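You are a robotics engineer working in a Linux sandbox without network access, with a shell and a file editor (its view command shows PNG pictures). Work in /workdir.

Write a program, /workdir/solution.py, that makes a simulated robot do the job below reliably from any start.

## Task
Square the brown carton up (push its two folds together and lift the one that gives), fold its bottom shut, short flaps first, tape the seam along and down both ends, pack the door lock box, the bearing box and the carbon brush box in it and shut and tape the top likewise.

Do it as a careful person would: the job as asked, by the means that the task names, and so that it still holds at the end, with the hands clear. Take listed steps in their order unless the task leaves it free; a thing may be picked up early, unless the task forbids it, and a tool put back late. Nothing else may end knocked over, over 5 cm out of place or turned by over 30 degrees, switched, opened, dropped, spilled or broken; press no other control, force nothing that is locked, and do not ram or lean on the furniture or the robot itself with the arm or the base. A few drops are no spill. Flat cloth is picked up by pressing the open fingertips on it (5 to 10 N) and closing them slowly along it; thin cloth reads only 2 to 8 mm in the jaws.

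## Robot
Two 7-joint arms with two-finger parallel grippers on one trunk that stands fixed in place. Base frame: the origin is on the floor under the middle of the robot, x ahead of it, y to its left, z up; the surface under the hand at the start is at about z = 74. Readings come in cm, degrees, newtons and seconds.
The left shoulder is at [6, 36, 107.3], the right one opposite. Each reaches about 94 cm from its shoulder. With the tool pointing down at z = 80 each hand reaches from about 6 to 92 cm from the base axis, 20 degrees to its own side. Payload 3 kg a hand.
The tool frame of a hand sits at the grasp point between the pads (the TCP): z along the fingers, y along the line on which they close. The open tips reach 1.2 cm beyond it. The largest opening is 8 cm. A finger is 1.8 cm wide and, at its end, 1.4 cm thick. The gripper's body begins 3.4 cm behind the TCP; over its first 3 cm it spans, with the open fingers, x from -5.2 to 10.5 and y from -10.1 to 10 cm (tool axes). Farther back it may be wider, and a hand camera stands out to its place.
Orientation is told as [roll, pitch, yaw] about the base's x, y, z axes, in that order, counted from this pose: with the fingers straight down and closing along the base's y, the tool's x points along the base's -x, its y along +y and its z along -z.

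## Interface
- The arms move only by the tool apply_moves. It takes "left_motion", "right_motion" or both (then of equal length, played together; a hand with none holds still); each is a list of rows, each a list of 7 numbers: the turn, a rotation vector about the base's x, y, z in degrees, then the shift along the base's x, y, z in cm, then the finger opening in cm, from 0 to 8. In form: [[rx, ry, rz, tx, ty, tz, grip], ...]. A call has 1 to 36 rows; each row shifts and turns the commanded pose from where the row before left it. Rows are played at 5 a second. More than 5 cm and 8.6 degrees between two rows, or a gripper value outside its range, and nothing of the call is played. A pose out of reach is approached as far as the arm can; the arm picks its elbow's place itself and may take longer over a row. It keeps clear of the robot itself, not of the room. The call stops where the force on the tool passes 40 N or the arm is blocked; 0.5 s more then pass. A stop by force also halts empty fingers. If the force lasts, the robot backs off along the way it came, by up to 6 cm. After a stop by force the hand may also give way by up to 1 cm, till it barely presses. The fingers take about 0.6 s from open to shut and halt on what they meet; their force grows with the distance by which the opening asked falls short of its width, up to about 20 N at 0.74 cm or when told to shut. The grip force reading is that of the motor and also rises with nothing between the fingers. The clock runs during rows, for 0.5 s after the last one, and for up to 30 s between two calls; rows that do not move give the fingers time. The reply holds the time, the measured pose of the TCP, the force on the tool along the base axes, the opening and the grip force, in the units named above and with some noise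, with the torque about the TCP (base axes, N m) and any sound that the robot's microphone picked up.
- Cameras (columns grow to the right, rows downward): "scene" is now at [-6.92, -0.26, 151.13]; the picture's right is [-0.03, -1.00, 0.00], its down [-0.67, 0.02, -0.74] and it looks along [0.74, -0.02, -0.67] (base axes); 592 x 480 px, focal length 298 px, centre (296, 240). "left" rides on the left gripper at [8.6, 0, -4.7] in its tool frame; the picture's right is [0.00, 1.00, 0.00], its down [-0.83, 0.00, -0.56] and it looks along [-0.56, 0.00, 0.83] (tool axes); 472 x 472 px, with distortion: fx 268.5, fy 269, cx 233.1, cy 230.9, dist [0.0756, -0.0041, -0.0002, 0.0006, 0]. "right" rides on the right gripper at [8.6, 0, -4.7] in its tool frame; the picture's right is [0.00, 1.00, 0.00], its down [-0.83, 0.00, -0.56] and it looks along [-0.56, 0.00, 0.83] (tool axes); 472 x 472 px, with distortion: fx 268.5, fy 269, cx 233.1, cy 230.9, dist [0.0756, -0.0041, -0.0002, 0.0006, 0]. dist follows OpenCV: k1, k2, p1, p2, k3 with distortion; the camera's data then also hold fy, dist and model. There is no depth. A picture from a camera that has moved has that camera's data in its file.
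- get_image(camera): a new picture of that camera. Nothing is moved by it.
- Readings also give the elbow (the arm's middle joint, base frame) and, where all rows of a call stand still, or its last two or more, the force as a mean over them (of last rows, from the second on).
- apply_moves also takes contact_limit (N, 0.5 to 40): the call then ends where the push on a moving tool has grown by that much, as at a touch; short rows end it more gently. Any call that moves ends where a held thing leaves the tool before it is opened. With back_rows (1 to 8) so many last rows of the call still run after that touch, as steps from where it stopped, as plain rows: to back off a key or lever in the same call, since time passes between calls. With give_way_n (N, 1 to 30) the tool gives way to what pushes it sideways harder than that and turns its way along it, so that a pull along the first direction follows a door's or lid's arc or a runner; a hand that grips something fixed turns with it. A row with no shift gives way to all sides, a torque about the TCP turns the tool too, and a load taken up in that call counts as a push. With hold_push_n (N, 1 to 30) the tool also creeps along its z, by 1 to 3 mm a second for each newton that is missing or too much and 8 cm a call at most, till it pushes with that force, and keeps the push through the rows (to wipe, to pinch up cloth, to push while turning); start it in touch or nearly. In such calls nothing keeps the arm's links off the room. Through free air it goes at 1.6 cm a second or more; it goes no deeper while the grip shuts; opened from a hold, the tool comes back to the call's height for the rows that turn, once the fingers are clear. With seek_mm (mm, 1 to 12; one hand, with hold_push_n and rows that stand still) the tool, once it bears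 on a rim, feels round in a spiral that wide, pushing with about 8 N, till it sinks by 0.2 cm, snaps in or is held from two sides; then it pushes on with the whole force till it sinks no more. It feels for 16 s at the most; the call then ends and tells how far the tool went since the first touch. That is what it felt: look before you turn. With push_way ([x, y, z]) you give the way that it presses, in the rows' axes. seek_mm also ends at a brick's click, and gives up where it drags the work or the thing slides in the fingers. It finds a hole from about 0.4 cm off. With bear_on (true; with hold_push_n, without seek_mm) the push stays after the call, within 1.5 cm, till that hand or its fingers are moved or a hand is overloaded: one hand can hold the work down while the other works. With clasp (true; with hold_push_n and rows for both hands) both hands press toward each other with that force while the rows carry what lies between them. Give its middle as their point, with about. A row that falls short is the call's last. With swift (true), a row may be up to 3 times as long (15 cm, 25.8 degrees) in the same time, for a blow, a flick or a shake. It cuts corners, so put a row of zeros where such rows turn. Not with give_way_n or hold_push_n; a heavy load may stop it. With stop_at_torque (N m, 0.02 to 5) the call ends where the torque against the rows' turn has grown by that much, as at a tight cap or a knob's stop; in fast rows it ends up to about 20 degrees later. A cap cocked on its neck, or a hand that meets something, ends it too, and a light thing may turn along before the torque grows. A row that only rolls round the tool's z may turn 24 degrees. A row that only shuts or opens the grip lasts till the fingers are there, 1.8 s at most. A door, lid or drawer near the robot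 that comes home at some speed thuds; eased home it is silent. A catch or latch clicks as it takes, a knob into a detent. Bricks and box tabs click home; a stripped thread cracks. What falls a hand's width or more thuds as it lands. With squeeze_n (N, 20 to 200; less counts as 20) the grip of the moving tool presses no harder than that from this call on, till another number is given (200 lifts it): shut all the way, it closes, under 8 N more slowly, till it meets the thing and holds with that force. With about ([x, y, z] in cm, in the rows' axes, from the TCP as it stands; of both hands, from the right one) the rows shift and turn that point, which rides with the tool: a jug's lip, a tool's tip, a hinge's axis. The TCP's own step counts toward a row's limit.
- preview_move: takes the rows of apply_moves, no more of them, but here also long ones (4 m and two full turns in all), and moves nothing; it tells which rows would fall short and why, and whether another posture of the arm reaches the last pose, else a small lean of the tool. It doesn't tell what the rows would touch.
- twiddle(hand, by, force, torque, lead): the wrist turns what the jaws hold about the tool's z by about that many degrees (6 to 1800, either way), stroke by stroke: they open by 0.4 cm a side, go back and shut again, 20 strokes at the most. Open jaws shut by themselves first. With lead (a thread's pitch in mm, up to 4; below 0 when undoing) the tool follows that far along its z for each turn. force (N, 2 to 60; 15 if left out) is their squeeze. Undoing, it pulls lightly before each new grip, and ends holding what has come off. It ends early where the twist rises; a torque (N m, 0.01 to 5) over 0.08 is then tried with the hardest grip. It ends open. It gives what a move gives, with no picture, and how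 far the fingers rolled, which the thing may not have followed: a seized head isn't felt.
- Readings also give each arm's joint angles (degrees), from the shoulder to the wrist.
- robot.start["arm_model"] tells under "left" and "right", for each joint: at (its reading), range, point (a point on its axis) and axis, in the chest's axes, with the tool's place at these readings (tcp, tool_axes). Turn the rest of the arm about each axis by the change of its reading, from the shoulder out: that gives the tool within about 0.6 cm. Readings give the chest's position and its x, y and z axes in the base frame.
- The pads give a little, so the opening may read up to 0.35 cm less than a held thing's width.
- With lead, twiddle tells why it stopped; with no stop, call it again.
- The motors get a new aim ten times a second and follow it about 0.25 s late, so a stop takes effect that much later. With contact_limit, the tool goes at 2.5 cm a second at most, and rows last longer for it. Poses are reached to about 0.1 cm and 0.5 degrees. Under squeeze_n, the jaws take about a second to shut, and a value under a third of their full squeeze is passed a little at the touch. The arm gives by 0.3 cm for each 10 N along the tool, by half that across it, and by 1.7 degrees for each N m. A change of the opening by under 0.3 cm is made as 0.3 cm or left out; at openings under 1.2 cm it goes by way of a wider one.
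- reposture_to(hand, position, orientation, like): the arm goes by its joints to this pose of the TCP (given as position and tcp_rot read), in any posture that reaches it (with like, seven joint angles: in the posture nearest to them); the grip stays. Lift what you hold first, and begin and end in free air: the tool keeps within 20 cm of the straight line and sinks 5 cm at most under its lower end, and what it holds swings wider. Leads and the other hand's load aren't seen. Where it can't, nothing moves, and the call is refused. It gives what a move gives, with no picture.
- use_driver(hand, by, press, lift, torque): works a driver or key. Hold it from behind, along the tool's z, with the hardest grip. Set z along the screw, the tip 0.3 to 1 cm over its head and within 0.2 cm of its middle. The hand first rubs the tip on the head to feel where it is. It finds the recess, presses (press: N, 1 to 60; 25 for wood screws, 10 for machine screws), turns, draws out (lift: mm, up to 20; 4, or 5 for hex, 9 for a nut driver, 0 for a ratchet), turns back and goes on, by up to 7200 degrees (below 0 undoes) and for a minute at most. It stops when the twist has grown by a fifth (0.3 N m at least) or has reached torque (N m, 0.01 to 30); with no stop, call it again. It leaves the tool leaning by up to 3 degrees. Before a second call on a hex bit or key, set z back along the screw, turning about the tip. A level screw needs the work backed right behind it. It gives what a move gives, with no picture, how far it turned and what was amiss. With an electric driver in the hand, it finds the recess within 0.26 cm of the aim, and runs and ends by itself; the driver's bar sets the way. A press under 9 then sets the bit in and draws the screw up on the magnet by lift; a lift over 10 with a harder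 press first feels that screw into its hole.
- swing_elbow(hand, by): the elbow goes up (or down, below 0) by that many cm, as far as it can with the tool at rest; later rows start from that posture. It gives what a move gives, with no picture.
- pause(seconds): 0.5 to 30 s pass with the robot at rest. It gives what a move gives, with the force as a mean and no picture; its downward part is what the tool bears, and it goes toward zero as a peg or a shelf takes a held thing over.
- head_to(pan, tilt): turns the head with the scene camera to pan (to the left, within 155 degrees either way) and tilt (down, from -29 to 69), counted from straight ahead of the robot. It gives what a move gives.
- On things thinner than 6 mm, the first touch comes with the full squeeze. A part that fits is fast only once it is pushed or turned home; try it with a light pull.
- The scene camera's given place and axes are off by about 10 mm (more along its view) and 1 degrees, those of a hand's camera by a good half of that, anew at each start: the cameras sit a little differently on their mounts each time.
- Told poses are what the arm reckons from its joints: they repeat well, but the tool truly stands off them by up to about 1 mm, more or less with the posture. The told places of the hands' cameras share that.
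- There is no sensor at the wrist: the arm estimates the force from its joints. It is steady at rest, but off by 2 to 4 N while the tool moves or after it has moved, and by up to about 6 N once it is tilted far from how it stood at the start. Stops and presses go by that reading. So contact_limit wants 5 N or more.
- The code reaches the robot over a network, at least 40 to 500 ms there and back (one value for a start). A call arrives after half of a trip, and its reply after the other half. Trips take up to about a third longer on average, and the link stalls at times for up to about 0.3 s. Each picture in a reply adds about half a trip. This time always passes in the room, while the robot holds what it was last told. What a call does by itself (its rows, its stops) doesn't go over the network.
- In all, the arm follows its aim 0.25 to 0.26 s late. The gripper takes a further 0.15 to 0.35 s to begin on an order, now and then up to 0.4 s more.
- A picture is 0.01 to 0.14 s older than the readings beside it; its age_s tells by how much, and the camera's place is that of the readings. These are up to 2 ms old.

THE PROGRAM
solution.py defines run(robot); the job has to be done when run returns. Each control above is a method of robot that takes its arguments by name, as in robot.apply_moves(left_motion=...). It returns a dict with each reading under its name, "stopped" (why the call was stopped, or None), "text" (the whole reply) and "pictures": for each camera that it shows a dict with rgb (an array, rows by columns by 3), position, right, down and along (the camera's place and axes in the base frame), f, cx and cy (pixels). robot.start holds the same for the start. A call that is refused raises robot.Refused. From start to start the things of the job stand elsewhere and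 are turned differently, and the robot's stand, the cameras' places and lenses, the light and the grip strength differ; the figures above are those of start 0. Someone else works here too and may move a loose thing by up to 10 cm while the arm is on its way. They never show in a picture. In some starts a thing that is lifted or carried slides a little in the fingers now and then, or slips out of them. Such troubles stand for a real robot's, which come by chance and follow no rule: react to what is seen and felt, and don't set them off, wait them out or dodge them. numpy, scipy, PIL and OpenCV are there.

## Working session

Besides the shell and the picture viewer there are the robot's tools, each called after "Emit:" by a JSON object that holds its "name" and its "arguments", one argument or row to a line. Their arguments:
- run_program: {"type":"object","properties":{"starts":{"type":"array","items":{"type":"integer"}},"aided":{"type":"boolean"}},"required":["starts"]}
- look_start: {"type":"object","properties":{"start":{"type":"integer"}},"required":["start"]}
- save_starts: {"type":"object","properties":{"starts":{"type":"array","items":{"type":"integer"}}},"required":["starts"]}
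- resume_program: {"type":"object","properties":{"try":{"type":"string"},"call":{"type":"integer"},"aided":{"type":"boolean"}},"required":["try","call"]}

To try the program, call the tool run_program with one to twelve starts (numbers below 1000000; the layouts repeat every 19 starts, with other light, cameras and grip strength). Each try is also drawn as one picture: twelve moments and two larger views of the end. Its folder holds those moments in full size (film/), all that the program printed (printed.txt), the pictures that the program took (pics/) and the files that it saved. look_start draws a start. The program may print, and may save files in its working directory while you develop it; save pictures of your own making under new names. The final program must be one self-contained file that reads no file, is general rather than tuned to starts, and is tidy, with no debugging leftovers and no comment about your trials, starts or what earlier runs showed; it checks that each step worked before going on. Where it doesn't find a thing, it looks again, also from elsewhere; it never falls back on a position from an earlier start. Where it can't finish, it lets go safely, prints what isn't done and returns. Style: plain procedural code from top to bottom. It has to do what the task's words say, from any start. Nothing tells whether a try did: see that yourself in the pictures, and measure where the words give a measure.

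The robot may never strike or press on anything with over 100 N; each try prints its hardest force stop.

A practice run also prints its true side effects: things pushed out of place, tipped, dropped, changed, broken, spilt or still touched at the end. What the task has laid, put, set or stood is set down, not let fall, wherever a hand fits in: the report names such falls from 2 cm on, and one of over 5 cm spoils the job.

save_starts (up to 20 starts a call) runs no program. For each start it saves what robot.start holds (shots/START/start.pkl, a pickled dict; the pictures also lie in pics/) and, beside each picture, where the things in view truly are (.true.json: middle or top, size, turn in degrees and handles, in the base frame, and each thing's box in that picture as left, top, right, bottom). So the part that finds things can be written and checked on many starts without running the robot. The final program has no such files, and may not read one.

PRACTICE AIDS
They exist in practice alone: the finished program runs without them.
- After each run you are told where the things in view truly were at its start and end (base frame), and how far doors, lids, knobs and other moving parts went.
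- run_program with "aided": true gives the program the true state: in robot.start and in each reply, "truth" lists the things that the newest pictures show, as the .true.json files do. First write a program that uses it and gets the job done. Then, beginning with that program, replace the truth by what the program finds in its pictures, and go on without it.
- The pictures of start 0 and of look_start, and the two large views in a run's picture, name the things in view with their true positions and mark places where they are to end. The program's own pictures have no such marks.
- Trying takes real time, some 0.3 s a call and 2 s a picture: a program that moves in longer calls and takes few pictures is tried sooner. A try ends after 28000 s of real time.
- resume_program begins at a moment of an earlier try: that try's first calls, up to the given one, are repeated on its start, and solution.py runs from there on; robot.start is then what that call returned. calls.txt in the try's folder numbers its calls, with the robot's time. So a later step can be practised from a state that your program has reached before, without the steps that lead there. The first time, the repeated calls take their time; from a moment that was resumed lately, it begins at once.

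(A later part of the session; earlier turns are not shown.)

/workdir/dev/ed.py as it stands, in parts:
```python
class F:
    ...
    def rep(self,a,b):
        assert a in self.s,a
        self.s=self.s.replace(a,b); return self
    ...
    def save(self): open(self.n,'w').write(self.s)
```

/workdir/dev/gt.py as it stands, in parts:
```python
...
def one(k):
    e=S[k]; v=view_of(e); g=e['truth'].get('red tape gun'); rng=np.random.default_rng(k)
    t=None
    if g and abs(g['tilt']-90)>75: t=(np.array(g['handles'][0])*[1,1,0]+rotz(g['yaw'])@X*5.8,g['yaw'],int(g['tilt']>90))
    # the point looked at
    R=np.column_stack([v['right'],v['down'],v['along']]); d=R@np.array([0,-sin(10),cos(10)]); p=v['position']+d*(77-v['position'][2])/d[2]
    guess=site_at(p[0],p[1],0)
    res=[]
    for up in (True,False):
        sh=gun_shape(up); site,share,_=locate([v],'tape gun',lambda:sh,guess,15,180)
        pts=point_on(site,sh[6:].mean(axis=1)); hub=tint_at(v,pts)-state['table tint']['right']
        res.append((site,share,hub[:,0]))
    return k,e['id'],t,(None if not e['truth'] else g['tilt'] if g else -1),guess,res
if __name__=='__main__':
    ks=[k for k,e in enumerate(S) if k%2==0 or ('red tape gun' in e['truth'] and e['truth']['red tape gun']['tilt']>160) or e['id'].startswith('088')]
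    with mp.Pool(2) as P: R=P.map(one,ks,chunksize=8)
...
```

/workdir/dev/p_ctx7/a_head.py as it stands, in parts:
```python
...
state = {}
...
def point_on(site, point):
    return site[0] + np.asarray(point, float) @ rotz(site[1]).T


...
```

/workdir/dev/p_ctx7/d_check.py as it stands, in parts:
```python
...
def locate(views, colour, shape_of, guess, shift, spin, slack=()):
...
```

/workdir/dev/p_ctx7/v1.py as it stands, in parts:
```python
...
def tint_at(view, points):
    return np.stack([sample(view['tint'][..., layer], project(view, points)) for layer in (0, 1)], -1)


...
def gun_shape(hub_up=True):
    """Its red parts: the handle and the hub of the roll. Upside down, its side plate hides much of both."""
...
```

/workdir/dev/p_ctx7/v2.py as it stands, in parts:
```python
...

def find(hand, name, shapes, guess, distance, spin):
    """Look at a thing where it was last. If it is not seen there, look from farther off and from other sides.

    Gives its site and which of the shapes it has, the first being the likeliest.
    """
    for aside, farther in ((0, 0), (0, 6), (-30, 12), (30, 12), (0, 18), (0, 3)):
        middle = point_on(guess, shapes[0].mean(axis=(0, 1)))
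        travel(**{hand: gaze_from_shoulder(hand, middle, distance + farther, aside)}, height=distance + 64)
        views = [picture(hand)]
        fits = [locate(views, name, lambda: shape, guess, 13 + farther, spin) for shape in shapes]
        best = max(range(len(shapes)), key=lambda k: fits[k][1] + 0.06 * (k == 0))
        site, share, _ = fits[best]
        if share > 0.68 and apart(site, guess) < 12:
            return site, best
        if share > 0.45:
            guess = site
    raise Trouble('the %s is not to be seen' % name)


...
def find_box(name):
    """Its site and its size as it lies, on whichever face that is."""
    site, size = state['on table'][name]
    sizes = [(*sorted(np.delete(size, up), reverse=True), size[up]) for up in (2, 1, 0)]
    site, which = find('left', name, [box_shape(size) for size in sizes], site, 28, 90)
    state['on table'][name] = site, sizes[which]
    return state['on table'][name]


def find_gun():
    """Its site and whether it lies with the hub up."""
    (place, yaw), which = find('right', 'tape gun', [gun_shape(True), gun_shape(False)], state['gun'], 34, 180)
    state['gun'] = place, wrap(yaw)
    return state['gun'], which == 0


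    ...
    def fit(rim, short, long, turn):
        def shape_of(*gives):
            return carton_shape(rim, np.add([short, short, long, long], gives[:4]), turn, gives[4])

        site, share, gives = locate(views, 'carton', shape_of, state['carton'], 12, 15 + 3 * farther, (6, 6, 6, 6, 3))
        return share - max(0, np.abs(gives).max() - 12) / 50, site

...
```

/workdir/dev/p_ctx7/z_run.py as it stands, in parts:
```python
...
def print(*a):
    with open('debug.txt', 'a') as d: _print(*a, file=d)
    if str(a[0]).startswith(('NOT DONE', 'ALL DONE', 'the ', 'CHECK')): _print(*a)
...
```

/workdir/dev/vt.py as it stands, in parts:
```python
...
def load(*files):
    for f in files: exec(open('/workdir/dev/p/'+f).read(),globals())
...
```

```bash
cd /workdir/dev; python - <<'E'
import pickle,numpy as np
wrap=lambda a,p=360:(a+p/2)%p-p/2
A=pickle.load(open('/tmp/gt_old.pkl','rb'));B=pickle.load(open('/tmp/gt_new.pkl','rb'))
def d(r,t): return '%.2f/%.1f(%d,%d)'%(r[1],(np.nan_to_num(r[2])>0.15).mean(),np.linalg.norm(r[0][0]-t[0]),abs(wrap(r[0][1]-t[1])))
for a,b in zip(A,B):
    k,id,t,tilt,guess,res=a
    if t is None: continue
    sc=[r[1]*((np.nan_to_num(r[2])>0.15).mean()>0.6) for r in res]
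    if max(sc)>0.68: continue
    print(id,tilt,'off %.0f'%np.linalg.norm(guess[0]-t[0]),*[d(r,t) for r in res],'|',*[d(r,t) for r in b[5]])
E
```

```text
040_start60:39 176 off 28 0.12/0.6(10,4) 0.29/0.0(13,3) | 0.22/0.1(14,1) 0.32/0.0(13,4)
040_start60:40 176 off 28 0.18/0.0(15,7) 0.30/0.0(10,1) | 0.18/0.0(15,3) 0.32/0.0(10,4)
040_start60:41 176 off 28 0.20/0.0(12,43) 0.29/0.0(11,3) | 0.17/0.0(15,9) 0.32/0.0(11,4)
046_start102:19 176 off 2 0.41/0.2(0,6) 0.63/1.0(1,2) | 0.54/0.1(1,1) 0.44/1.0(2,1)
047_start101:46 176 off 26 0.13/0.0(10,130) 0.25/0.2(5,171) | 0.16/0.0(10,124) 0.36/0.2(5,171)
047_start101:47 176 off 26 0.14/0.0(13,107) 0.31/0.2(6,173) | 0.08/0.0(10,130) 0.36/0.2(5,176)
047_start104:46 0 off 23 0.31/1.0(13,120) 0.22/0.0(13,17) | 0.23/1.0(15,173) 0.24/0.0(13,16)
047_start60:38 176 off 22 0.19/0.4(7,3) 0.32/0.0(11,4) | 0.17/0.6(7,25) 0.29/0.0(11,4)
047_start60:39 176 off 22 0.23/0.4(7,0) 0.35/0.0(15,0) | 0.27/0.6(7,26) 0.39/1.0(5,176)
047_start60:40 176 off 2 0.55/0.0(14,179) 0.87/0.0(13,179) | 0.54/0.1(14,178) 0.73/0.0(13,179)
047_start60:42 176 off 3 0.47/0.0(8,179) 0.91/0.0(13,179) | 0.56/0.0(9,179) 0.79/0.0(13,179)
047_start60:43 176 off 2 0.51/0.0(12,179) 0.91/0.0(13,179) | 0.55/0.0(14,178) 0.79/0.0(13,179)
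047_start60:44 176 off 2 0.49/0.0(12,179) 0.91/0.0(13,179) | 0.54/0.0(14,179) 0.78/0.0(13,179)
047_start60:45 176 off 2 0.51/0.0(12,179) 0.91/0.0(13,179) | 0.57/0.0(14,179) 0.79/0.0(13,179)
047_start60:47 176 off 2 0.59/0.0(14,179) 0.91/0.0(13,179) | 0.57/0.0(14,179) 0.77/0.0(13,179)
048_start101:44 0 off 18 0.35/1.0(15,167) 0.15/0.0(16,15) | 0.35/1.0(15,168) 0.18/0.0(16,14)
049_start102:14 176 off 29 0.22/0.0(15,3) 0.37/0.0(14,4) | 0.15/0.0(15,9) 0.41/0.0(14,4)
049_start102:15 176 off 28 0.20/0.0(15,2) 0.35/0.0(15,3) | 0.20/0.0(16,12) 0.35/0.0(15,3)
049_start102:16 176 off 29 0.25/0.0(16,2) 0.38/0.0(15,1) | 0.28/0.0(15,2) 0.40/0.0(15,2)
049_start102:17 176 off 28 0.23/0.0(13,35) 0.26/0.0(15,2) | 0.15/0.0(15,13) 0.32/0.0(12,4)
057_start101:12 0 off 3 0.80/0.0(10,179) 0.84/0.0(10,179) | 0.80/1.0(0,0) 0.58/0.0(10,178)
061_start112:0 176 off 18 0.52/0.0(0,3) 0.21/0.0(11,164) | 0.60/0.0(0,3) 0.39/1.0(0,9)
061_start112:2 176 off 4 0.68/0.0(0,4) 0.48/1.0(0,8) | 0.69/0.0(0,3) 0.55/1.0(0,1)
061_start112:3 176 off 3 0.38/0.0(9,179) 0.65/1.0(0,1) | 0.41/0.0(9,177) 0.67/1.0(0,1)
061_start112:4 176 off 4 0.49/0.0(0,0) 0.53/1.0(0,1) | 0.50/0.0(0,2) 0.61/1.0(0,0)
061_start112:5 176 off 4 0.50/0.0(0,4) 0.57/1.0(0,0) | 0.57/0.0(0,4) 0.47/1.0(0,0)
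062_start112:0 176 off 18 0.54/0.0(0,2) 0.37/1.0(3,8) | 0.58/0.0(0,2) 0.31/1.0(4,157)
062_start112:1 176 off 18 0.57/0.0(0,2) 0.32/0.0(13,158) | 0.60/0.0(0,2) 0.31/1.0(4,160)
062_start112:2 176 off 4 0.59/0.0(0,2) 0.48/1.0(0,6) | 0.62/0.0(0,2) 0.48/1.0(0,7)
062_start112:4 176 off 18 0.25/0.0(11,178) 0.42/0.0(11,178) | 0.35/0.0(11,179) 0.43/0.0(11,178)
062_start112:5 176 off 18 0.40/0.0(1,0) 0.51/0.2(0,1) | 0.51/0.0(1,0) 0.49/0.2(0,1)
062_start112:6 176 off 18 0.65/0.0(0,2) 0.55/1.0(0,4) | 0.64/0.0(0,2) 0.50/1.0(0,4)
062_start112:8 176 off 4 0.53/0.0(2,2) 0.48/1.0(1,2) | 0.52/0.0(2,1) 0.49/1.0(1,3)
062_start112:10 176 off 3 0.61/0.0(0,0) 0.59/0.0(11,178) | 0.62/0.0(0,1) 0.58/1.0(0,1)
063_start112:0 176 off 18 0.54/0.0(0,2) 0.37/1.0(3,8) | 0.58/0.0(0,2) 0.31/1.0(4,157)
063_start112:1 176 off 18 0.53/0.0(0,1) 0.33/1.0(4,158) | 0.59/0.0(0,2) 0.31/1.0(4,159)
063_start112:2 176 off 3 0.59/0.0(0,2) 0.53/1.0(0,7) | 0.62/0.0(0,1) 0.45/1.0(0,7)
063_start112:5 176 off 15 0.57/0.0(0,4) 0.45/1.0(0,0) | 0.61/0.0(0,3) 0.45/1.0(0,0)
063_start112:8 176 off 11 0.46/0.0(2,1) 0.58/1.0(0,1) | 0.53/0.0(2,2) 0.54/1.0(0,1)
063_start112:9 176 off 3 0.56/0.0(1,2) 0.55/1.0(1,2) | 0.63/0.0(1,2) 0.45/1.0(2,4)
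080_start158:12 0 off 18 0.81/0.0(10,179) 0.75/0.0(14,179) | 0.59/0.0(10,179) 0.46/0.0(14,178)
080_start158:14 0 off 13 0.67/0.0(10,178) 0.76/0.0(10,179) | 0.71/0.0(10,178) 0.45/0.0(14,175)
080_start158:53 176 off 30 0.11/0.4(11,11) 0.30/0.2(9,1) | 0.14/0.4(11,9) 0.33/0.2(9,1)
080_start158:54 176 off 29 0.17/0.0(15,5) 0.31/0.0(10,1) | 0.19/0.1(15,4) 0.32/0.0(10,4)
081_start150:9 176 off 12 0.52/0.0(0,0) 0.59/1.0(0,0) | 0.59/0.0(0,0) 0.56/1.0(0,0)
081_start150:10 176 off 3 0.58/0.0(1,1) 0.65/1.0(0,0) | 0.61/0.0(1,0) 0.56/1.0(0,0)
081_start150:49 176 off 30 0.00/0.0(20,50) 0.00/0.0(14,91) | 0.00/0.0(37,54) 0.00/0.0(39,34)
081_start150:54 176 off 3 0.45/0.0(13,176) 0.56/1.0(0,0) | 0.52/0.0(12,176) 0.53/1.0(0,0)
081_start150:57 176 off 8 0.45/0.0(3,3) 0.52/1.0(0,2) | 0.46/0.0(3,4) 0.53/1.0(0,2)
081_start150:58 176 off 4 0.45/0.0(2,2) 0.40/1.0(0,2) | 0.53/0.0(2,2) 0.54/1.0(0,0)
081_start150:59 176 off 4 0.63/0.0(0,2) 0.53/1.0(0,6) | 0.66/0.0(0,2) 0.48/1.0(0,6)
081_start150:61 176 off 5 0.46/0.0(0,0) 0.52/1.0(0,0) | 0.57/0.0(0,0) 0.55/1.0(0,0)
081_start150:62 176 off 5 0.58/0.0(0,0) 0.57/1.0(0,0) | 0.61/0.0(0,0) 0.54/1.0(0,0)
088_start152:9 176 off 16 0.34/0.0(4,3) 0.66/1.0(0,0) | 0.36/0.0(4,2) 0.59/1.0(0,0)
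088_start152:10 176 off 3 0.30/0.7(15,178) 0.78/0.2(14,179) | 0.42/0.7(14,179) 0.80/1.0(0,0)
088_start152:28 176 off 26 0.21/0.3(3,178) 0.20/0.8(6,150) | 0.21/0.3(3,176) 0.27/0.8(6,149)
088_start152:29 176 off 26 0.38/0.0(44,123) 0.33/0.8(4,161) | 0.25/1.0(5,29) 0.34/0.8(4,162)
088_start152:30 176 off 4 0.58/0.0(1,2) 0.55/1.0(0,0) | 0.61/0.0(1,0) 0.57/1.0(0,0)
088_start152:33 176 off 16 0.46/0.0(12,178) 0.61/0.0(12,177) | 0.59/0.0(12,179) 0.43/1.0(0,0)
088_start152:34 176 off 15 0.47/0.0(12,177) 0.64/0.0(14,178) | 0.59/0.0(0,1) 0.53/1.0(0,1)
088_start152:35 176 off 17 0.61/0.0(12,179) 0.79/0.0(12,179) | 0.61/0.0(12,179) 0.65/0.0(12,178)
```

```bash
cd /workdir/dev; python - <<'E'
s=open('gt.py').read()
s=s.replace("""    for up in (True,False):
        sh=gun_shape(up); site,share,_=locate([v],'tape gun',lambda:sh,guess,15,180)""","""    guess=(guess[0],float(rng.uniform(-180,180)))
    for up,half in ((True,0),(False,0),(True,180),(False,180)):
        sh=gun_shape(up); site,share,_=locate([v],'tape gun',lambda:sh,(guess[0],guess[1]+half),15,90)""").replace("hub[:,0]))","hub))").replace("k%2==0 or (","k%2==0 or e['truth'] or (")
open('gt2.py','w').write(s)
E
export OMP_NUM_THREADS=1 OPENBLAS_NUM_THREADS=1; time python gt2.py four
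cat > ge2.py <<'E'
import sys,pickle,numpy as np,collections
wrap=lambda a,p=360:(a+p/2)%p-p/2
R=pickle.load(open('/tmp/gt_four.pkl','rb'))
for need,thr in ((0.6,0.68),(0.6,0.55),(0.6,0.5),(0.8,0.55),(0.8,0.5),(0.8,0.45)):
    C=collections.Counter(); bad=[]; err=[]
    for k,id,t,tilt,guess,res in R:
        sc=[r[1]*(((r[2][:,0]>0.15)&(r[2][:,1]<0.15)).mean()>need) for r in res]
        b=max(range(4),key=lambda k:sc[k]+0.06*(k==0)); site=res[b][0]; ok=sc[b]>thr
        kind='unaided' if tilt is None else 'absent' if tilt==-1 else 'stand' if t is None else 'down' if t[2] else 'up'
        if not ok: C[kind,'rej']+=1; continue
        if kind=='unaided': C[kind,'acc']+=1; continue
        if t and np.linalg.norm(site[0]-t[0])<1.5 and abs(wrap(site[1]-t[1]))<6 and b%2==t[2]: C[kind,'right']+=1; err.append([*(site[0]-t[0])[:2],wrap(site[1]-t[1]),b%2])
        else: C[kind,'WRONG']+=1; bad.append((id,kind,tilt,b,np.round(sc,2).tolist(),t and (np.round(site[0]-t[0],1)[:2].tolist(),round(wrap(site[1]-t[1])))))
    err=np.array(err)
    print(need,thr,' '.join('%s/%s=%d'%(*k,v) for k,v in sorted(C.items())))
    for b in bad[:9]: print('   ',b)
E
python ge2.py
```

```text
0.6 0.68 absent/rej=88 down/WRONG=1 down/rej=50 down/right=42 stand/rej=161 unaided/acc=92 unaided/rej=20 up/rej=7 up/right=192
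    ('088_start152:40', 'down', 176, 1, [0.0, 0.79, 0.0, 0.0], ([2.0, 0.2], 0))
0.6 0.55 absent/WRONG=1 absent/rej=87 down/WRONG=2 down/rej=35 down/right=56 stand/rej=161 unaided/acc=95 unaided/rej=17 up/rej=7 up/right=192
    ('063_start112:4', 'absent', -1, 1, [0.0, 0.58, 0.0, 0.0], None)
    ('081_start150:61', 'down', 176, 3, [0.0, 0.29, 0.0, 0.67], ([-0.0, -1.9], 1))
    ('088_start152:40', 'down', 176, 1, [0.0, 0.79, 0.0, 0.0], ([2.0, 0.2], 0))
0.6 0.5 absent/WRONG=1 absent/rej=87 down/WRONG=4 down/rej=30 down/right=59 stand/rej=161 unaided/acc=96 unaided/rej=16 up/rej=7 up/right=192
    ('063_start112:2', 'down', 176, 1, [0.0, 0.53, 0.0, 0.0], ([-0.5, 0.0], 7))
    ('063_start112:4', 'absent', -1, 1, [0.0, 0.58, 0.0, 0.0], None)
    ('081_start150:59', 'down', 176, 1, [0.0, 0.53, 0.0, 0.35], ([-0.4, 0.2], 6))
    ('081_start150:61', 'down', 176, 3, [0.0, 0.29, 0.0, 0.67], ([-0.0, -1.9], 1))
    ('088_start152:40', 'down', 176, 1, [0.0, 0.79, 0.0, 0.0], ([2.0, 0.2], 0))
0.8 0.55 absent/WRONG=1 absent/rej=87 down/WRONG=1 down/rej=36 down/right=56 stand/rej=161 unaided/acc=93 unaided/rej=19 up/rej=7 up/right=192
    ('063_start112:4', 'absent', -1, 1, [0.0, 0.58, 0.0, 0.0], None)
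    ('088_start152:40', 'down', 176, 1, [0.0, 0.79, 0.0, 0.0], ([2.0, 0.2], 0))
0.8 0.5 absent/WRONG=1 absent/rej=87 down/WRONG=3 down/rej=31 down/right=59 stand/rej=161 unaided/acc=94 unaided/rej=18 up/rej=7 up/right=192
    ('063_start112:2', 'down', 176, 1, [0.0, 0.53, 0.0, 0.0], ([-0.5, 0.0], 7))
    ('063_start112:4', 'absent', -1, 1, [0.0, 0.58, 0.0, 0.0], None)
    ('081_start150:59', 'down', 176, 1, [0.0, 0.53, 0.0, 0.35], ([-0.4, 0.2], 6))
    ('088_start152:40', 'down', 176, 1, [0.0, 0.79, 0.0, 0.0], ([2.0, 0.2], 0))
0.8 0.45 absent/WRONG=1 absent/rej=87 down/WRONG=7 down/rej=26 down/right=60 stand/WRONG=9 stand/rej=152 unaided/acc=97 unaided/rej=15 up/rej=7 up/right=192
    ('047_start60:39', 'down', 176, 1, [0.0, 0.46, 0.0, 0.0], ([1.9, 4.8], -177))
    ('061_start112:2', 'down', 176, 3, [0.0, 0.34, 0.0, 0.48], ([-0.5, 0.0], 8))
    ('062_start112:2', 'down', 176, 1, [0.0, 0.48, 0.0, 0.28], ([-0.5, 0.1], 7))
    ('062_start112:8', 'down', 176, 1, [0.0, 0.48, 0.0, 0.2], ([-0.6, -1.4], 3))
    ('063_start112:2', 'down', 176, 1, [0.0, 0.53, 0.0, 0.0], ([-0.5, 0.0], 7))
    ('063_start112:4', 'absent', -1, 1, [0.0, 0.58, 0.0, 0.0], None)
    ('081_start150:59', 'down', 176, 1, [0.0, 0.53, 0.0, 0.35], ([-0.4, 0.2], 6))
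    ('082_start151:16', 'stand', 90, 3, [0.0, 0.33, 0.39, 0.48], None)
    ('082_start151:20', 'stand', 90, 3, [0.0, 0.0, 0.0, 0.48], None)
real	6m7.547s
user	11m39.862s
sys	0m21.957s
```

```bash
cd /workdir/dev; python - <<'E'
import pickle,numpy as np
R=pickle.load(open('/tmp/gt_four.pkl','rb'))
v=[]
for k,id,t,tilt,guess,res in R:
    b=max((0,2),key=lambda j:res[j][1])
    if res[b][1]>0.75 and (tilt is None or (t and not t[2] and np.linalg.norm(res[b][0][0]-t[0])<1.5)): v.append((id,np.nanmin(res[b][2][:,0]),np.nanmax(res[b][2][:,1]),np.isnan(res[b][2][:,0]).mean(),res[b][1]))
a=np.array([x[1:] for x in v]); print(len(a),np.percentile(a,[0,2,10,50,90,98,100],axis=0).round(2))
print([(x[0],*np.round(x[1:],2).tolist()) for x in v if x[1]<0.25 or x[2]>0.1 or x[3]>0])
from ed import F
f=F('v2.py')
f.rep('''def find(hand, name, shapes, guess, distance, spin):''','''def fit_gun(views, shape, guess, shift):
    """The handle looks alike from both ends, so a fit counts only if the hub shows too, though glare may pale it."""
    fits = []
    for half in (0, 180):
        site, share, _ = locate(views, 'tape gun', lambda: shape, (guess[0], guess[1] + half), shift, 90)
        hub = tint_at(views[0], point_on(site, shape[6:].mean(axis=1))) - state['table tint']['right']
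        shows = ((hub[:, 0] > 0.15) & (hub[:, 1] < 0.15)).mean() > 0.75
        fits.append((site, share + 0.12 if shows else min(share, 0.5)))
    return max(fits, key=lambda fit: fit[1])


def find(hand, name, shapes, guess, distance, spin=90):''')
f.rep('''        fits = [locate(views, name, lambda: shape, guess, 13 + farther, spin) for shape in shapes]
''','''        fits = [fit_gun(views, shape, guess, 13 + farther) if name == 'tape gun'
                else locate(views, name, lambda: shape, guess, 13 + farther, spin)[:2] for shape in shapes]
''')
f.rep("        site, share, _ = fits[best]\n        if share > 0.68","        site, share = fits[best]\n        if share > 0.68")
f.rep("site, 28, 90)","site, 28)").rep("state['gun'], 34, 180)","state['gun'], 34)")
f.save()
E
python build.py check x=x8.py from=074_start152:10 stop=11
```

```text
279 [[ nan  nan 0.   0.76]
 [ nan  nan 0.   0.79]
 [ nan  nan 0.   0.81]
 [ nan  nan 0.   0.88]
 [ nan  nan 0.   0.95]
 [ nan  nan 0.   0.99]
 [ nan  nan 1.   1.  ]]
[('079_start149:47', 0.5, -0.09, 0.22, 0.77), ('080_start158:12', nan, nan, 1.0, 0.96), ('080_start158:13', 0.42, -0.12, 0.56, 0.78)]
resume runs/074_start152 call 289
<stdin>:6: RuntimeWarning: All-NaN slice encountered
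```

Emit:
{"name": "resume_program", "arguments": {
  "try": "runs/074_start152",
  "call": 289,
  "aided": true
}}

```text
start 152: the program ran to its end; ended at 2489 s after 584 calls; force stops 1, the hardest at 40 N; side effects: none; picture: runs/089_start152/film.png
truly, at the start (base frame, cm): brown carton middle [72.6, -25.1, 74.2], turned -67.0 degrees; door lock box middle [61.1, -6.4, 76.0], turned 73.0 degrees; brown carton inside top [68.5, -26.8, 81.3], turned -67.0 degrees; bearing box middle [73.2, -2.5, 75.0], turned 52.0 degrees; carbon brush box middle [78.8, 14.0, 75.3], turned 53.0 degrees; brown carton left bottom flap middle [63.9, -25.5, 74.8], turned to 0.0 degrees (shut 90.0, open 0.0); brown carton front bottom flap middle [64.7, -28.4, 74.2], turned to 0.0 degrees (shut 90.0, open 0.0); brown carton back bottom flap middle [70.1, -41.3, 75.1], turned to 0.0 degrees (shut 90.0, open 0.0); brown carton right bottom flap middle [71.7, -43.9, 74.4], turned to -0.0 degrees (shut 90.0, open 0.0); brown carton left wall middle [71.5, -22.3, 74.8], turned to 2.0 degrees (shut 90.0, open 0.0); brown carton back wall middle [78.1, -37.9, 75.1], turned to 178.0 degrees (shut 90.0, open 0.0); brown carton left top flap middle [79.1, -19.1, 74.8], turned to 0.0 degrees (shut 90.0, open 0.0); brown carton front top flap middle [80.6, -21.7, 74.2], turned to 0.0 degrees (shut 90.0, open 0.0); brown carton back top flap middle [86.0, -34.6, 75.1], turned to 0.0 degrees (shut 90.0, open 0.0); red tape gun middle [76.8, -58.2, 76.9], turned -11.0 degrees
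truly, at the end (base frame, cm): brown carton middle [67.3, 6.9, 79.2], turned -1.0 degrees; brown carton inside top [67.1, -0.3, 74.8], turned -1.0 degrees; carbon brush box middle [67.5, 0.9, 81.6], turned 91.0 degrees; red tape gun middle [92.8, -17.5, 76.9], turned -135.0 degrees; brown carton back wall middle [67.5, -7.5, 79.2], turned to 92.7 degrees (shut 90.0, open 0.0); brown carton front top flap middle [67.2, 4.2, 86.6], turned to 49.5 degrees (shut 90.0, open 0.0); brown carton back top flap middle [67.6, -4.7, 86.6], turned to 50.4 degrees (shut 90.0, open 0.0)
truly, parts that move: brown carton left bottom flap turns from 90 (shut) to 0 (open) degrees: 0 at the start, 0 to 89.7 on the way, 89.7 at the end; brown carton front bottom flap turns from 90 (shut) to 0 (open) degrees: 0 at the start, 0 to 90 on the way, 90 at the end; brown carton back bottom flap turns from 90 (shut) to 0 (open) degrees: 0 at the start, 0 to 90 on the way, 90 at the end; brown carton right bottom flap turns from 90 (shut) to 0 (open) degrees: -0 at the start, -0 to 89.7 on the way, 89.7 at the end; brown carton left wall turns from 90 (shut) to 0 (open) degrees: 2 at the start, 2 to 87.4 on the way, 87.3 at the end; brown carton back wall turns from 90 (shut) to 0 (open) degrees: 178 at the start, 92.6 to 178 on the way, 92.7 at the end; brown carton left top flap turns from 90 (shut) to 0 (open) degrees: 0 at the start, 0 to 90.1 on the way, 88.6 at the end; brown carton front top flap turns from 90 (shut) to 0 (open) degrees: 0 at the start, 0 to 90.3 on the way, 49.5 at the end
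CHECK drop 2 0.6 [ 13.  -4. 106.] ([24.5, -8.1, 79.4], -167.0, 90)
the gun was dropped
the tape gun is not to be seen
the tape gun is not to be seen
the tape gun is not to be seen
CHECK back 382 [-1.8 11.3  0. ] -2
CHECK drop 2 0.55 [ 13.  -4. 106.] ([26.3, -3.5, 78.9], -138.0, 90)
the gun was dropped
the tape gun is not to be seen
the tape gun is not to be seen
the tape gun is not to be seen
the tape gun is not to be seen
the tape gun is not to be seen
CHECK back 539 [-1.7 14.2  0. ] 0
CHECK drop 2 0.39 [ 13.  -9. 106.] ([23.6, -3.0, 76.9], -135.0, 0)
the gun was dropped
the tape gun is not to be seen
the tape gun is not to be seen
the tape gun is not to be seen
the tape gun is not to be seen
the tape gun is not to be seen
the tape gun is not to be seen
the tape gun is not to be seen
the tape gun is not to be seen
the tape gun is not to be seen
NOT DONE: tape the top - Trouble('the tape gun is not back in its place') | line ['probe:1568', 'return_gun:1257']
```

```bash
cd /workdir/runs/089_start152; awk '/CHECK drop/{n++} n==3' debug.txt | awk '!/see find tape|see fit_gun/ || /share 0.[5-9]/' | cut -c1-250 | sed 's/| l \[[^|]*//' | head -70
```

```text
CHECK drop 2 0.39 [ 13.  -9. 106.] ([23.6, -3.0, 76.9], -135.0, 0)
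the gun was dropped
      c651 apply t1775.5 | r [81.8, -23.3, 106.4] F[3, -1, -2] w2.89  
      c652 apply t1780.0 | r [81.8, -23.3, 106.4] F[3, -2, -3] w2.89  
dropped t1780 | r [81.8, -23.3, 106.4] F[3, -2, -3] w2.89 q[-3, 47, -4, 68, 81, 89, 56] 
   gun ([92.6, -17.5, 76.9], -135.0, 0, [74.0, 79.8], [[98.0, -9.7, 76.9]])
      c654 apply t1785.4 | r [76.5, -22.9, 103.9] F[0, 1, -1] w8.0  
  see fit_gun tape gun [ 93.9 -13.9] 223.7 share 0.83 [] moved [12.2  9.4] ERR [-0.01 -0.07] -1.3 
      c656 apply t1789.2 | r [78.2, -20.0, 106.9] F[1, 1, -2] w8.0  
  see fit_gun tape gun [ 93.9 -13.8] 223.7 share 0.83 [] moved [-0.  0.] ERR [-0.05 -0.04] -1.3 
  see fit_gun tape gun [101.5  -6.7] 400.9 share 0.65 [] moved [7.6 7.2] ERR [7.63 7.11] -4.1 
  see fit_gun tape gun [104.9  -3.7] 403.1 share 0.54 [] moved [11.  10.2] ERR [11.   10.09] -1.9 
      c658 repos t1793.7 | r [78.2, -20.1, 106.8] F[0, 1, -3] w8.0  
   elbow right [33.7, 28.9, -26.6, 85.9, 15.7, 53.6, -8.4] [15.7, 26.7, -3.9, 86.1, 1.7, 52.5, -0.7] [26.89, -30.69, 131.79] 1793.7
      c659 apply t1797.3 | r [43.9, -44.9, 108.0] F[2, 2, -2] w8.0  
      c660 apply t1801.8 | r [44.0, -45.0, 108.0] F[2, 0, -2] w8.0  
      c661 apply t1803.6 | r [44.0, -44.9, 108.0] F[1, 0, -2] w8.0  
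      c662 apply t1806.5 | r [44.0, -44.9, 108.0] F[2, 0, -2] w8.0  stopped in row 8 (left hand): the force on the tool changed by as much as was asked; the commanded pose now lies on the row's line, as far 
      c663 apply t1810.8 | r [44.0, -45.0, 108.0] F[2, 0, -2] w8.0  
      c664 apply t1812.4 | r [44.0, -45.0, 108.0] F[3, 0, -2] w8.0  
      c665 apply t1816.3 | r [44.0, -44.9, 108.0] F[1, -1, -1] w8.0  
      c666 apply t1820.6 | r [90.3, -20.8, 87.4] F[0, 1, -1] w0.97  
      c667 apply t1822.3 | r [90.3, -20.9, 82.4] F[1, 2, -2] w0.97  
      c668 apply t1824.0 | r [90.3, -20.9, 82.3] F[1, 1, 2] w0.97  stopped in row 4 (right hand): the force on the tool changed by as much as was asked; the commanded pose now lies on the row's line, as far a
      c669 apply t1832.2 | r [71.2, -51.4, 76.8] F[0, 7, 9] w0.97  
      c670 apply t1834.1 | r [68.4, -55.8, 76.8] F[1, 6, 7] w0.97  
      c671 apply t1835.7 | r [68.4, -56.0, 81.5] F[0, 2, -2] w0.97  
      c672 apply t1839.1 | r [66.4, -50.4, 104.5] F[2, 0, -2] w8.0  
      c674 apply t1842.8 | r [64.2, -49.9, 110.0] F[1, 1, -3] w8.0  
      c676 apply t1848.0 | r [64.2, -44.7, 115.4] F[0, -1, -4] w8.0  
      c678 apply t1855.1 | r [61.8, -54.6, 115.4] F[1, 1, -2] w8.0  
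      c680 apply t1862.1 | r [59.3, -48.7, 121.0] F[1, 0, -1] w8.0  
      c682 apply t1869.9 | r [65.3, -50.2, 107.1] F[2, 0, -2] w8.0  
the tape gun is not to be seen
      c684 apply t1874.3 | r [64.4, -42.4, 114.4] F[0, 1, -1] w8.0  
      c686 apply t1878.3 | r [62.5, -52.1, 114.3] F[1, 3, 0] w8.0  
  see find_roll tape [ 83.6 -25.2] 14.5 share 0.24 [] moved [11.6 23.8]  
  see find_roll tape [ 87.  -24.2] -169.6 share 0.29 [] moved [15.  24.8]  
  see find_roll tape [ 81.9 -25.6] 13.4 share 0.28 [] moved [ 9.9 23.4]  
      c688 apply t1890.6 | r [77.0, -24.7, 113.4] F[-1, 1, 0] w8.0  
      c690 apply t1894.6 | r [77.9, -37.9, 113.2] F[0, 1, -2] w8.0  
  see find_roll tape [ 91.1 -20.5] -160.1 share 0.60 [] moved [ 2.1 10. ]  
  see find_roll tape [ 89.3 -21.8] 124.8 share 0.26 [] moved [0.3 8.7]  
  see find_roll tape [ 86.4 -23.2] 19.3 share 0.20 [] moved [-2.6  7.3]  
      c692 apply t1906.8 | r [91.0, -20.4, 87.4] F[-1, 1, -3] w1.01  
      c693 apply t1908.4 | r [90.9, -20.4, 82.6] F[1, 1, 3] w1.01  
      c694 apply t1910.2 | r [90.9, -20.4, 82.4] F[-1, 0, 2] w1.01  stopped in row 4 (right hand): the force on the tool changed by as much as was asked; the commanded pose now lies on the row's line, as far 
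      c695 apply t1917.6 | r [72.5, -47.8, 77.2] F[0, 7, 7] w1.01  
      c696 apply t1919.2 | r [72.3, -47.9, 81.7] F[0, 1, -1] w1.01  
      c697 apply t1922.7 | r [65.4, -50.1, 104.6] F[0, 0, -1] w8.0  
      c699 apply t1926.4 | r [63.0, -49.5, 109.9] F[3, 1, -1] w8.0  
      c701 apply t1931.3 | r [63.2, -44.3, 115.5] F[2, 2, -2] w8.0  
      c703 apply t1938.2 | r [60.8, -54.2, 115.5] F[1, 1, 0] w8.0  
      c705 apply t1944.4 | r [58.3, -48.4, 120.9] F[1, 1, -3] w8.0  
      c707 apply t1951.9 | r [64.1, -49.8, 107.2] F[2, 1, -3] w8.0  
the tape gun is not to be seen
      c709 apply t1956.5 | r [64.4, -42.3, 114.4] F[0, 1, -2] w8.0  
      c711 apply t1960.5 | r [62.4, -52.3, 114.2] F[1, 1, -1] w8.0  
  see find_roll tape [ 83.6 -25.3] 14.9 share 0.23 [] moved [11.6 23.7]  
  see find_roll tape [ 87.1 -24.2] -169.9 share 0.32 [] moved [15.1 24.8]  
  see find_roll tape [ 82.  -25.8] 14.6 share 0.27 [] moved [10.  23.2]  
      c713 apply t1974.3 | r [87.2, -24.1, 92.4] F[0, 1, -2] w1.01  
      c714 apply t1975.8 | r [87.2, -24.2, 87.4] F[0, 0, -1] w1.01  
      c715 apply t1978.3 | r [87.2, -24.2, 85.8] F[0, 1, -2] w1.01  
      c716 apply t1985.9 | r [72.2, -49.1, 77.8] F[0, 1, -2] w1.01  
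      c717 apply t1987.5 | r [72.2, -49.1, 82.6] F[0, 1, -2] w1.01  
      c718 apply t1990.6 | r [65.0, -49.8, 104.6] F[2, 1, -2] w8.0  
      c720 apply t1994.3 | r [62.7, -49.2, 109.9] F[1, -1, -2] w8.0  
      c722 apply t1999.3 | r [62.7, -44.2, 115.4] F[1, 1, -2] w8.0  
      c724 apply t2006.1 | r [60.5, -53.9, 115.4] F[0, 1, -2] w8.0  
```

```bash
cd /workdir/runs/089_start152; for n in 1 2; do awk -v k=$n '/CHECK drop/{n++} n==k' debug.txt | awk '/^      c/{ if ($0 ~ /w(0\.9|1\.0|5\.[34]|2\.[12])[0-9]* +(stopped.*|thud.*)?$/ || /40 N|blocked/) print; next} !/see find|see fit/ || /share 0.(4[5-9]|[5-9])/' | grep -v 'see fit carton' | cut -c1-210 | sed 's/| l \[[^|]*//; s/the force on the tool changed.*//' | head -62; done
```

```text
CHECK drop 2 0.6 [ 13.  -4. 106.] ([24.5, -8.1, 79.4], -167.0, 90)
the gun was dropped
dropped t808 | r [82.2, -18.6, 106.3] F[1, -1, -2] w2.89 q[-6, 48, 7, 67, 76, 81, 59] 
   gun ([93.4, -22.6, 79.4], -167.0, 90, [69.6, 89.3], [[102.6, -20.4, 78.8]])
  see fit_gun tape gun [ 69.  -14.7] -88.8 share 0.58 [] moved [-13.2   3.9] ERR [-27.98   6.97] -11.8 
the tape gun is not to be seen
  see find_roll tape [ 89.4 -23.7] -166.1 share 0.54 [] moved [ 7.2 -5.1]  
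  see find_roll tape [ 88.9 -23.8] 13.9 share 0.50 [] moved [ 6.7 -5.2]  
      c341 apply t886.7 | r [89.4, -23.6, 92.3] F[-1, 2, -1] w1.01  
      c342 apply t888.3 | r [89.4, -23.8, 87.3] F[-2, 0, 0] w1.01  
      c343 apply t891.0 | r [89.3, -23.8, 86.2] F[-1, 2, -1] w1.01  stopped in row 8 (right hand): 
      c344 apply t898.6 | r [72.1, -49.0, 78.2] F[-1, 1, -1] w1.01  
      c345 apply t900.2 | r [72.1, -49.0, 83.2] F[-1, 1, -3] w1.01  
  see fit_gun tape gun [ 87.8 -29.4] -151.8 share 0.51 [] moved [15.8 19.6]  
  see fit_gun tape gun [110. -19.] 11.7 share 0.46 [] moved [22.2 10.4]  
the tape gun is not to be seen
  see find_roll tape [ 90.4 -25.2] -160.2 share 0.68 [] moved [18.4 23.8]  
      c362 apply t954.5 | r [90.4, -25.1, 92.4] F[-1, 0, 0] w0.94  
      c363 apply t956.1 | r [90.2, -25.3, 87.3] F[-2, 2, -2] w0.94  
      c364 apply t958.8 | r [90.4, -25.2, 86.2] F[0, 2, 0] w0.94  stopped in row 8 (right hand): 
      c365 apply t966.4 | r [71.8, -48.9, 86.2] F[1, 1, 6] w0.94  
      c366 apply t968.1 | r [71.6, -48.9, 90.7] F[-1, 2, -2] w0.94  
  see fit_gun tape gun [ 91.6 -45.4] 6.8 share 0.51 [] moved [19.6  3.6] ERR [12.58  2.77] -3.2 
  see fit_gun tape gun [ 89.  -45.5] 23.5 share 0.66 [] moved [-2.5 -0.1] ERR [10.04  2.71] 13.5 
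  see fit_gun tape gun [ 79.5 -49.6] 203.5 share 0.62 [] moved [-12.1  -4.2] ERR [ 0.5  -1.43] 13.5 
  see fit_gun tape gun [ 90.1 -46.9] 9.1 share 0.46 [] moved [ 1.1 -1.4] ERR [11.14  1.3 ] -0.9 
  see fit_gun tape gun [ 91.9 -45.3] 7.8 share 0.47 [] moved [1.8 1.6] ERR [12.94  2.94] -2.2 
  see fit_gun tape gun [ 78.7 -50.1] 199.8 share 0.47 [] moved [-13.2  -4.8] ERR [-0.29 -1.86] 9.8 
the tape gun is not to be seen
  see find_roll tape [ 72.2 -49.6] -169.9 share 0.56 [] moved [ 0.2 -0.6]  
      c385 apply t1028.5 | r [72.2, -49.6, 84.1] F[2, -1, 2] w5.46  
pinched t1028 | r [72.2, -49.6, 84.1] F[2, -1, 2] w5.46 q[1, 36, -12, 110, 40, 20, -53] 
   gun ([76.4, -48.8, 79.0], -168.0, 90, [67.8, 90.2], [[85.5, -46.9, 77.3]])
      c387 apply t1032.6 | r [72.0, -48.9, 83.9] F[-2, 2, -6] w5.46  
      c388 apply t1034.3 | r [72.0, -49.0, 83.1] F[-1, 3, 1] w5.46  
tipped t1034 | r [72.0, -49.0, 83.1] F[-1, 3, 1] w5.46 q[43, 58, -49, 116, 28, -2, -28] 
   gun ([76.8, -51.4, 79.2], 178.0, 50, [68.5, 89.9], [[86.1, -50.5, 77.7]])
toppled t1040 | r [70.3, -46.8, 94.7] F[0, 0, -2] w8.0 q[58, 46, -64, 124, 24, 7, -29] 
   gun ([75.9, -47.3, 76.9], -173.0, 0, [74.0, 79.8], [[85.0, -44.5, 76.9]])
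   elbow right [114.0, 41.9, -134.0, 143.9, 30.7, 70.7, -39.8] [-38.2, -30.7, 22.5, 145.3, 12.9, 64.0, -25.0] [0.41, -27.59, 138.39] 1049.8
  see fit_gun tape gun [ 79.1 -45.1] -173.7 share 0.86 [] moved [7.1 3.9] ERR [-0.12  0.09] -0.7 
  see fit_gun tape gun [ 76.7 -45.4] -173.7 share 0.74 [] moved [4.7 3.6] ERR [-2.51 -0.16] -0.7 
   elbow right [-39.8, 12.9, 28.5, 107.8, -7.1, 61.2, 4.9] [-13.9, 11.6, 0.8, 107.5, -0.3, 61.2, 0.3] [20.0, -39.4, 136.61] 1056.0
      c398 apply t1058.7 | r [73.0, -48.7, 87.2] F[0, 1, -2] w1.01  
      c399 apply t1060.2 | r [73.0, -48.7, 82.2] F[-1, 2, -1] w1.01  
      c400 apply t1062.8 | r [73.0, -48.7, 81.2] F[0, 1, 0] w1.01  stopped in row 8 (right hand): 
      c401 apply t1065.5 | r [66.1, -52.6, 81.2] F[3, 4, 7] w1.01  
      c402 apply t1067.0 | r [65.9, -52.6, 85.6] F[0, 0, -3] w1.01  
  see fit_gun tape gun [ 72.7 -49.4] -178.9 share 0.84 [] moved [ 0.7 -0.4] ERR [-0.01  0.15] -0.9 
  see fit_gun tape gun [ 83.4 -49.1] 1.1 share 0.81 [] moved [11.4 -0.1] ERR [10.68  0.36] -0.9 
  see fit_gun tape gun [ 69.2 -49.4] -179.5 share 0.65 [] moved [-2.8 -0.4] ERR [-3.52  0.11] -1.5 
  see fit_gun tape gun [ 83.2 -49.3] 0.5 share 0.79 [] moved [11.2 -0.3] ERR [10.49  0.24] -1.5 
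      c408 apply t1079.5 | r [82.2, -49.2, 76.1] F[1, 0, -1] w2.22  
      c409 pause t1080.9 | r [82.2, -49.2, 76.1] F[1, 0, -1] w2.22  
      c410 apply t1088.1 | r [72.6, -49.6, 76.1] F[1, 2, -1] w2.18  
  see fit_gun tape gun [ 72.7 -59. ] -89.9 share 0.89 [] moved [-0.   0.1] ERR [-0.12  0.09] -0.9 
  see fit_gun tape gun [ 72.7 -48.5] 89.4 share 0.60 [] moved [ 0.  10.7] ERR [-0.08 10.6 ] -1.6 
      c417 apply t1107.0 | r [72.7, -49.5, 76.1] F[0, 0, 0] w2.18  
      c418 pause t1108.4 | r [72.7, -49.5, 76.1] F[0, 1, 0] w2.18  
      c419 apply t1115.6 | r [63.4, -57.3, 76.1] F[0, 3, -1] w2.18  
  see fit_gun tape gun [ 72.8 -59. ] -11.3 share 0.91 [] moved [0.  0.1] ERR [-0.24  0.1 ] -0.3 
  see fit_gun tape gun [ 62.4 -57. ] 169.1 share 0.80 [] moved [-10.3   2.2] ERR [-10.55   2.12] 0.1 
CHECK drop 2 0.55 [ 13.  -4. 106.] ([26.3, -3.5, 78.9], -138.0, 90)
the gun was dropped
dropped t1211 | r [82.3, -18.3, 106.3] F[2, 0, -2] w2.89 q[-12, 50, 19, 66, 66, 78, 60] 
   gun ([95.3, -18.1, 78.9], -138.0, 90, [67.6, 90.3], [[102.3, -11.9, 77.2]])
  see fit_gun tape gun [ 69.  -15.1] -87.6 share 0.47 [] moved [-13.2   3.3] ERR [-28.96   0.65] -39.6 
  see fit_gun tape gun [100.5 -18.7] -111.6 share 0.52 [] moved [31.5 -3.5]  
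the tape gun is not to be seen
      c483 apply t1294.0 | r [92.3, -20.8, 92.2] F[0, 1, -2] w1.01  
      c484 apply t1295.7 | r [92.3, -20.8, 87.3] F[0, 1, -2] w1.01  
      c485 apply t1298.5 | r [92.3, -20.8, 86.2] F[1, 0, 0] w1.01  stopped in row 8 (right hand): 
      c486 apply t1306.0 | r [71.8, -49.0, 78.7] F[1, 2, -1] w1.01  
      c487 apply t1307.6 | r [71.8, -49.0, 83.7] F[0, 1, -2] w1.01  
the tape gun is not to be seen
  see find_roll tape [ 91.8 -26.6] -150.3 share 0.53 [] moved [19.8 22.4]  
  see find_roll tape [ 91.7 -26.9] 27.4 share 0.50 [] moved [19.7 22.1]  
      c504 apply t1361.8 | r [91.5, -26.5, 92.4] F[0, 2, 0] w0.94  
      c505 apply t1363.5 | r [91.5, -26.6, 87.4] F[0, 0, -2] w0.94  
      c506 apply t1366.1 | r [91.6, -26.5, 86.2] F[0, 0, 1] w0.94  stopped in row 8 (right hand): 
      c507 apply t1373.7 | r [71.7, -49.0, 78.2] F[-1, 3, -2] w0.94  
      c508 apply t1375.2 | r [71.7, -49.0, 83.2] F[0, 1, -2] w0.94  
  see fit_gun tape gun [104.5 -18.3] -151.6 share 0.49 [] moved [32.5 30.7]  
  see fit_gun tape gun [108.1 -21.6] 25.5 share 0.46 [] moved [ 3.6 -3.3] ERR [16.23  4.9 ] -7.5 
the tape gun is not to be seen
  see find_roll tape [ 82.2 -33.2] -146.7 share 0.49 [] moved [10.2 15.8]  
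  see find_roll tape [ 82.1 -33.2] 33.0 share 0.56 [] moved [10.1 15.8]  
pinched t1440 | r [82.1, -33.2, 83.3] F[2, -1, -2] w0.35 q[-17, 51, 22, 88, -10, 28, -30] 
   gun ([91.8, -30.1, 81.7], -147.0, 90, [69.5, 93.9], [[98.3, -25.9, 87.3]])
toppled t1445 | r [80.9, -33.9, 96.0] F[1, 0, -4] w7.96 q[-22, 37, 27, 91, -7, 38, -30] 
   gun ([91.8, -30.0, 81.7], -147.0, 90, [69.4, 94.0], [[98.2, -25.9, 87.3]])
  see fit_gun tape gun [113.   -7.5] 217.2 share 0.45 [] moved [ 6.1 21.2] ERR [19.66 21.52] 4.2 
  see fit_gun tape gun [117.9  -9.6] 224.1 share 0.45 [] moved [11.  19.1] ERR [24.54 19.45] 11.1 
the tape gun is not to be seen
  see find_roll tape [ 89.1 -31.9] -147.8 share 0.58 [] moved [7.1 1.2]  
      c549 apply t1505.0 | r [89.2, -31.8, 92.3] F[1, 0, -3] w1.01  
      c550 apply t1506.5 | r [89.2, -31.8, 87.4] F[0, 1, -2] w1.01  
      c551 apply t1509.3 | r [89.2, -31.8, 86.1] F[-2, 0, 0] w1.01  stopped in row 8 (right hand): 
      c552 apply t1515.3 | r [72.2, -48.8, 85.9] F[1, 3, 7] w1.05  
      c553 apply t1516.8 | r [72.1, -48.9, 90.4] F[0, 1, -4] w1.01  
  see fit_gun tape gun [ 84.1 -44.5] -167.5 share 0.46 [] moved [12.1  4.5] ERR [8.96 3.1 ] -7.5 
  see fit_gun tape gun [ 88.4 -44.2] -173.2 share 0.48 [] moved [4.3 0.2] ERR [13.23  3.34] -13.2 
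  see fit_gun tape gun [ 89.1 -43.9] 12.3 share 0.58 [] moved [4.9 0.6] ERR [13.9   3.71] -7.7 
      c559 apply t1530.4 | r [80.0, -46.2, 84.8] F[1, 1, -3] w5.97  stopped in row 2 (right hand): the force on the tool passed its limit at 40 N (the readings are fro
stopped in row 2 (right hand): the force on the tool passed its limit at 40 N (the readings are from after the stop); the commanded pose is now the measured one
  see fit_gun tape gun [ 93.2 -44.5] 19.5 share 0.62 [] moved [ 4.1 -0.7] ERR [10.51  2.28] 11.5 
  see fit_gun tape gun [ 83.4 -48. ] 199.5 share 0.58 [] moved [-5.7 -4.1] ERR [ 0.7  -1.18] 11.5 
  see fit_gun tape gun [ 95.7 -45.9] 5.5 share 0.54 [] moved [ 2.5 -1.3] ERR [13.    0.94] -2.5 
  see fit_gun tape gun [ 81.7 -47.2] 185.5 share 0.45 [] moved [-11.4  -2.7] ERR [-0.93 -0.4 ] -2.5 
  see fit_gun tape gun [ 93.4 -44.4] 6.9 share 0.51 [] moved [-2.2  1.4] ERR [10.78  2.38] -1.1 
  see fit_gun tape gun [ 79.5 -46.1] 186.6 share 0.48 [] moved [-16.1  -0.2] ERR [-3.13  0.75] -1.4 
the tape gun is not to be seen
  see find_roll tape [ 75.1 -47.6] -172.2 share 0.55 [] moved [-13.9  -3.7]  
      c579 apply t1593.7 | r [75.1, -47.6, 84.2] F[-1, -1, 1] w5.42  
pinched t1594 | r [75.1, -47.6, 84.2] F[-1, -1, 1] w5.42 q[-27, 40, 18, 106, -12, 17, -12] 
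   gun ([79.3, -47.0, 78.9], -171.0, 90, [67.6, 90.3], [[88.6, -45.6, 77.2]])
      c581 apply t1598.2 | r [72.0, -49.0, 84.0] F[2, 0, -5] w5.42  
      c582 apply t1600.0 | r [72.0, -48.9, 83.2] F[1, 2, 3] w5.42  
tipped t1600 | r [72.0, -48.9, 83.2] F[1, 2, 3] w5.42 q[35, 50, -50, 114, -40, 2, 32] 
   gun ([76.7, -51.7, 79.2], 175.0, 50, [68.6, 89.8], [[86.1, -51.4, 77.8]])
toppled t1606 | r [70.2, -46.8, 94.8] F[0, 2, -3] w8.0 q[43, 30, -54, 122, -43, 13, 24] 
   gun ([76.1, -47.7, 76.9], -176.0, 0, [74.0, 79.8], [[85.3, -45.3, 76.9]])
   elbow right [41.2, -42.9, -47.5, 143.7, -31.9, 71.2, 14.1] [-8.5, -28.2, -4.5, 145.7, -2.1, 62.3, -11.3] [-1.7, -35.5, 139.02] 1612.6
  see fit_gun tape gun [ 79.5 -45.7] -176.6 share 0.87 [] moved [7.5 3.3] ERR [-0.06  0.04] -0.6 
```

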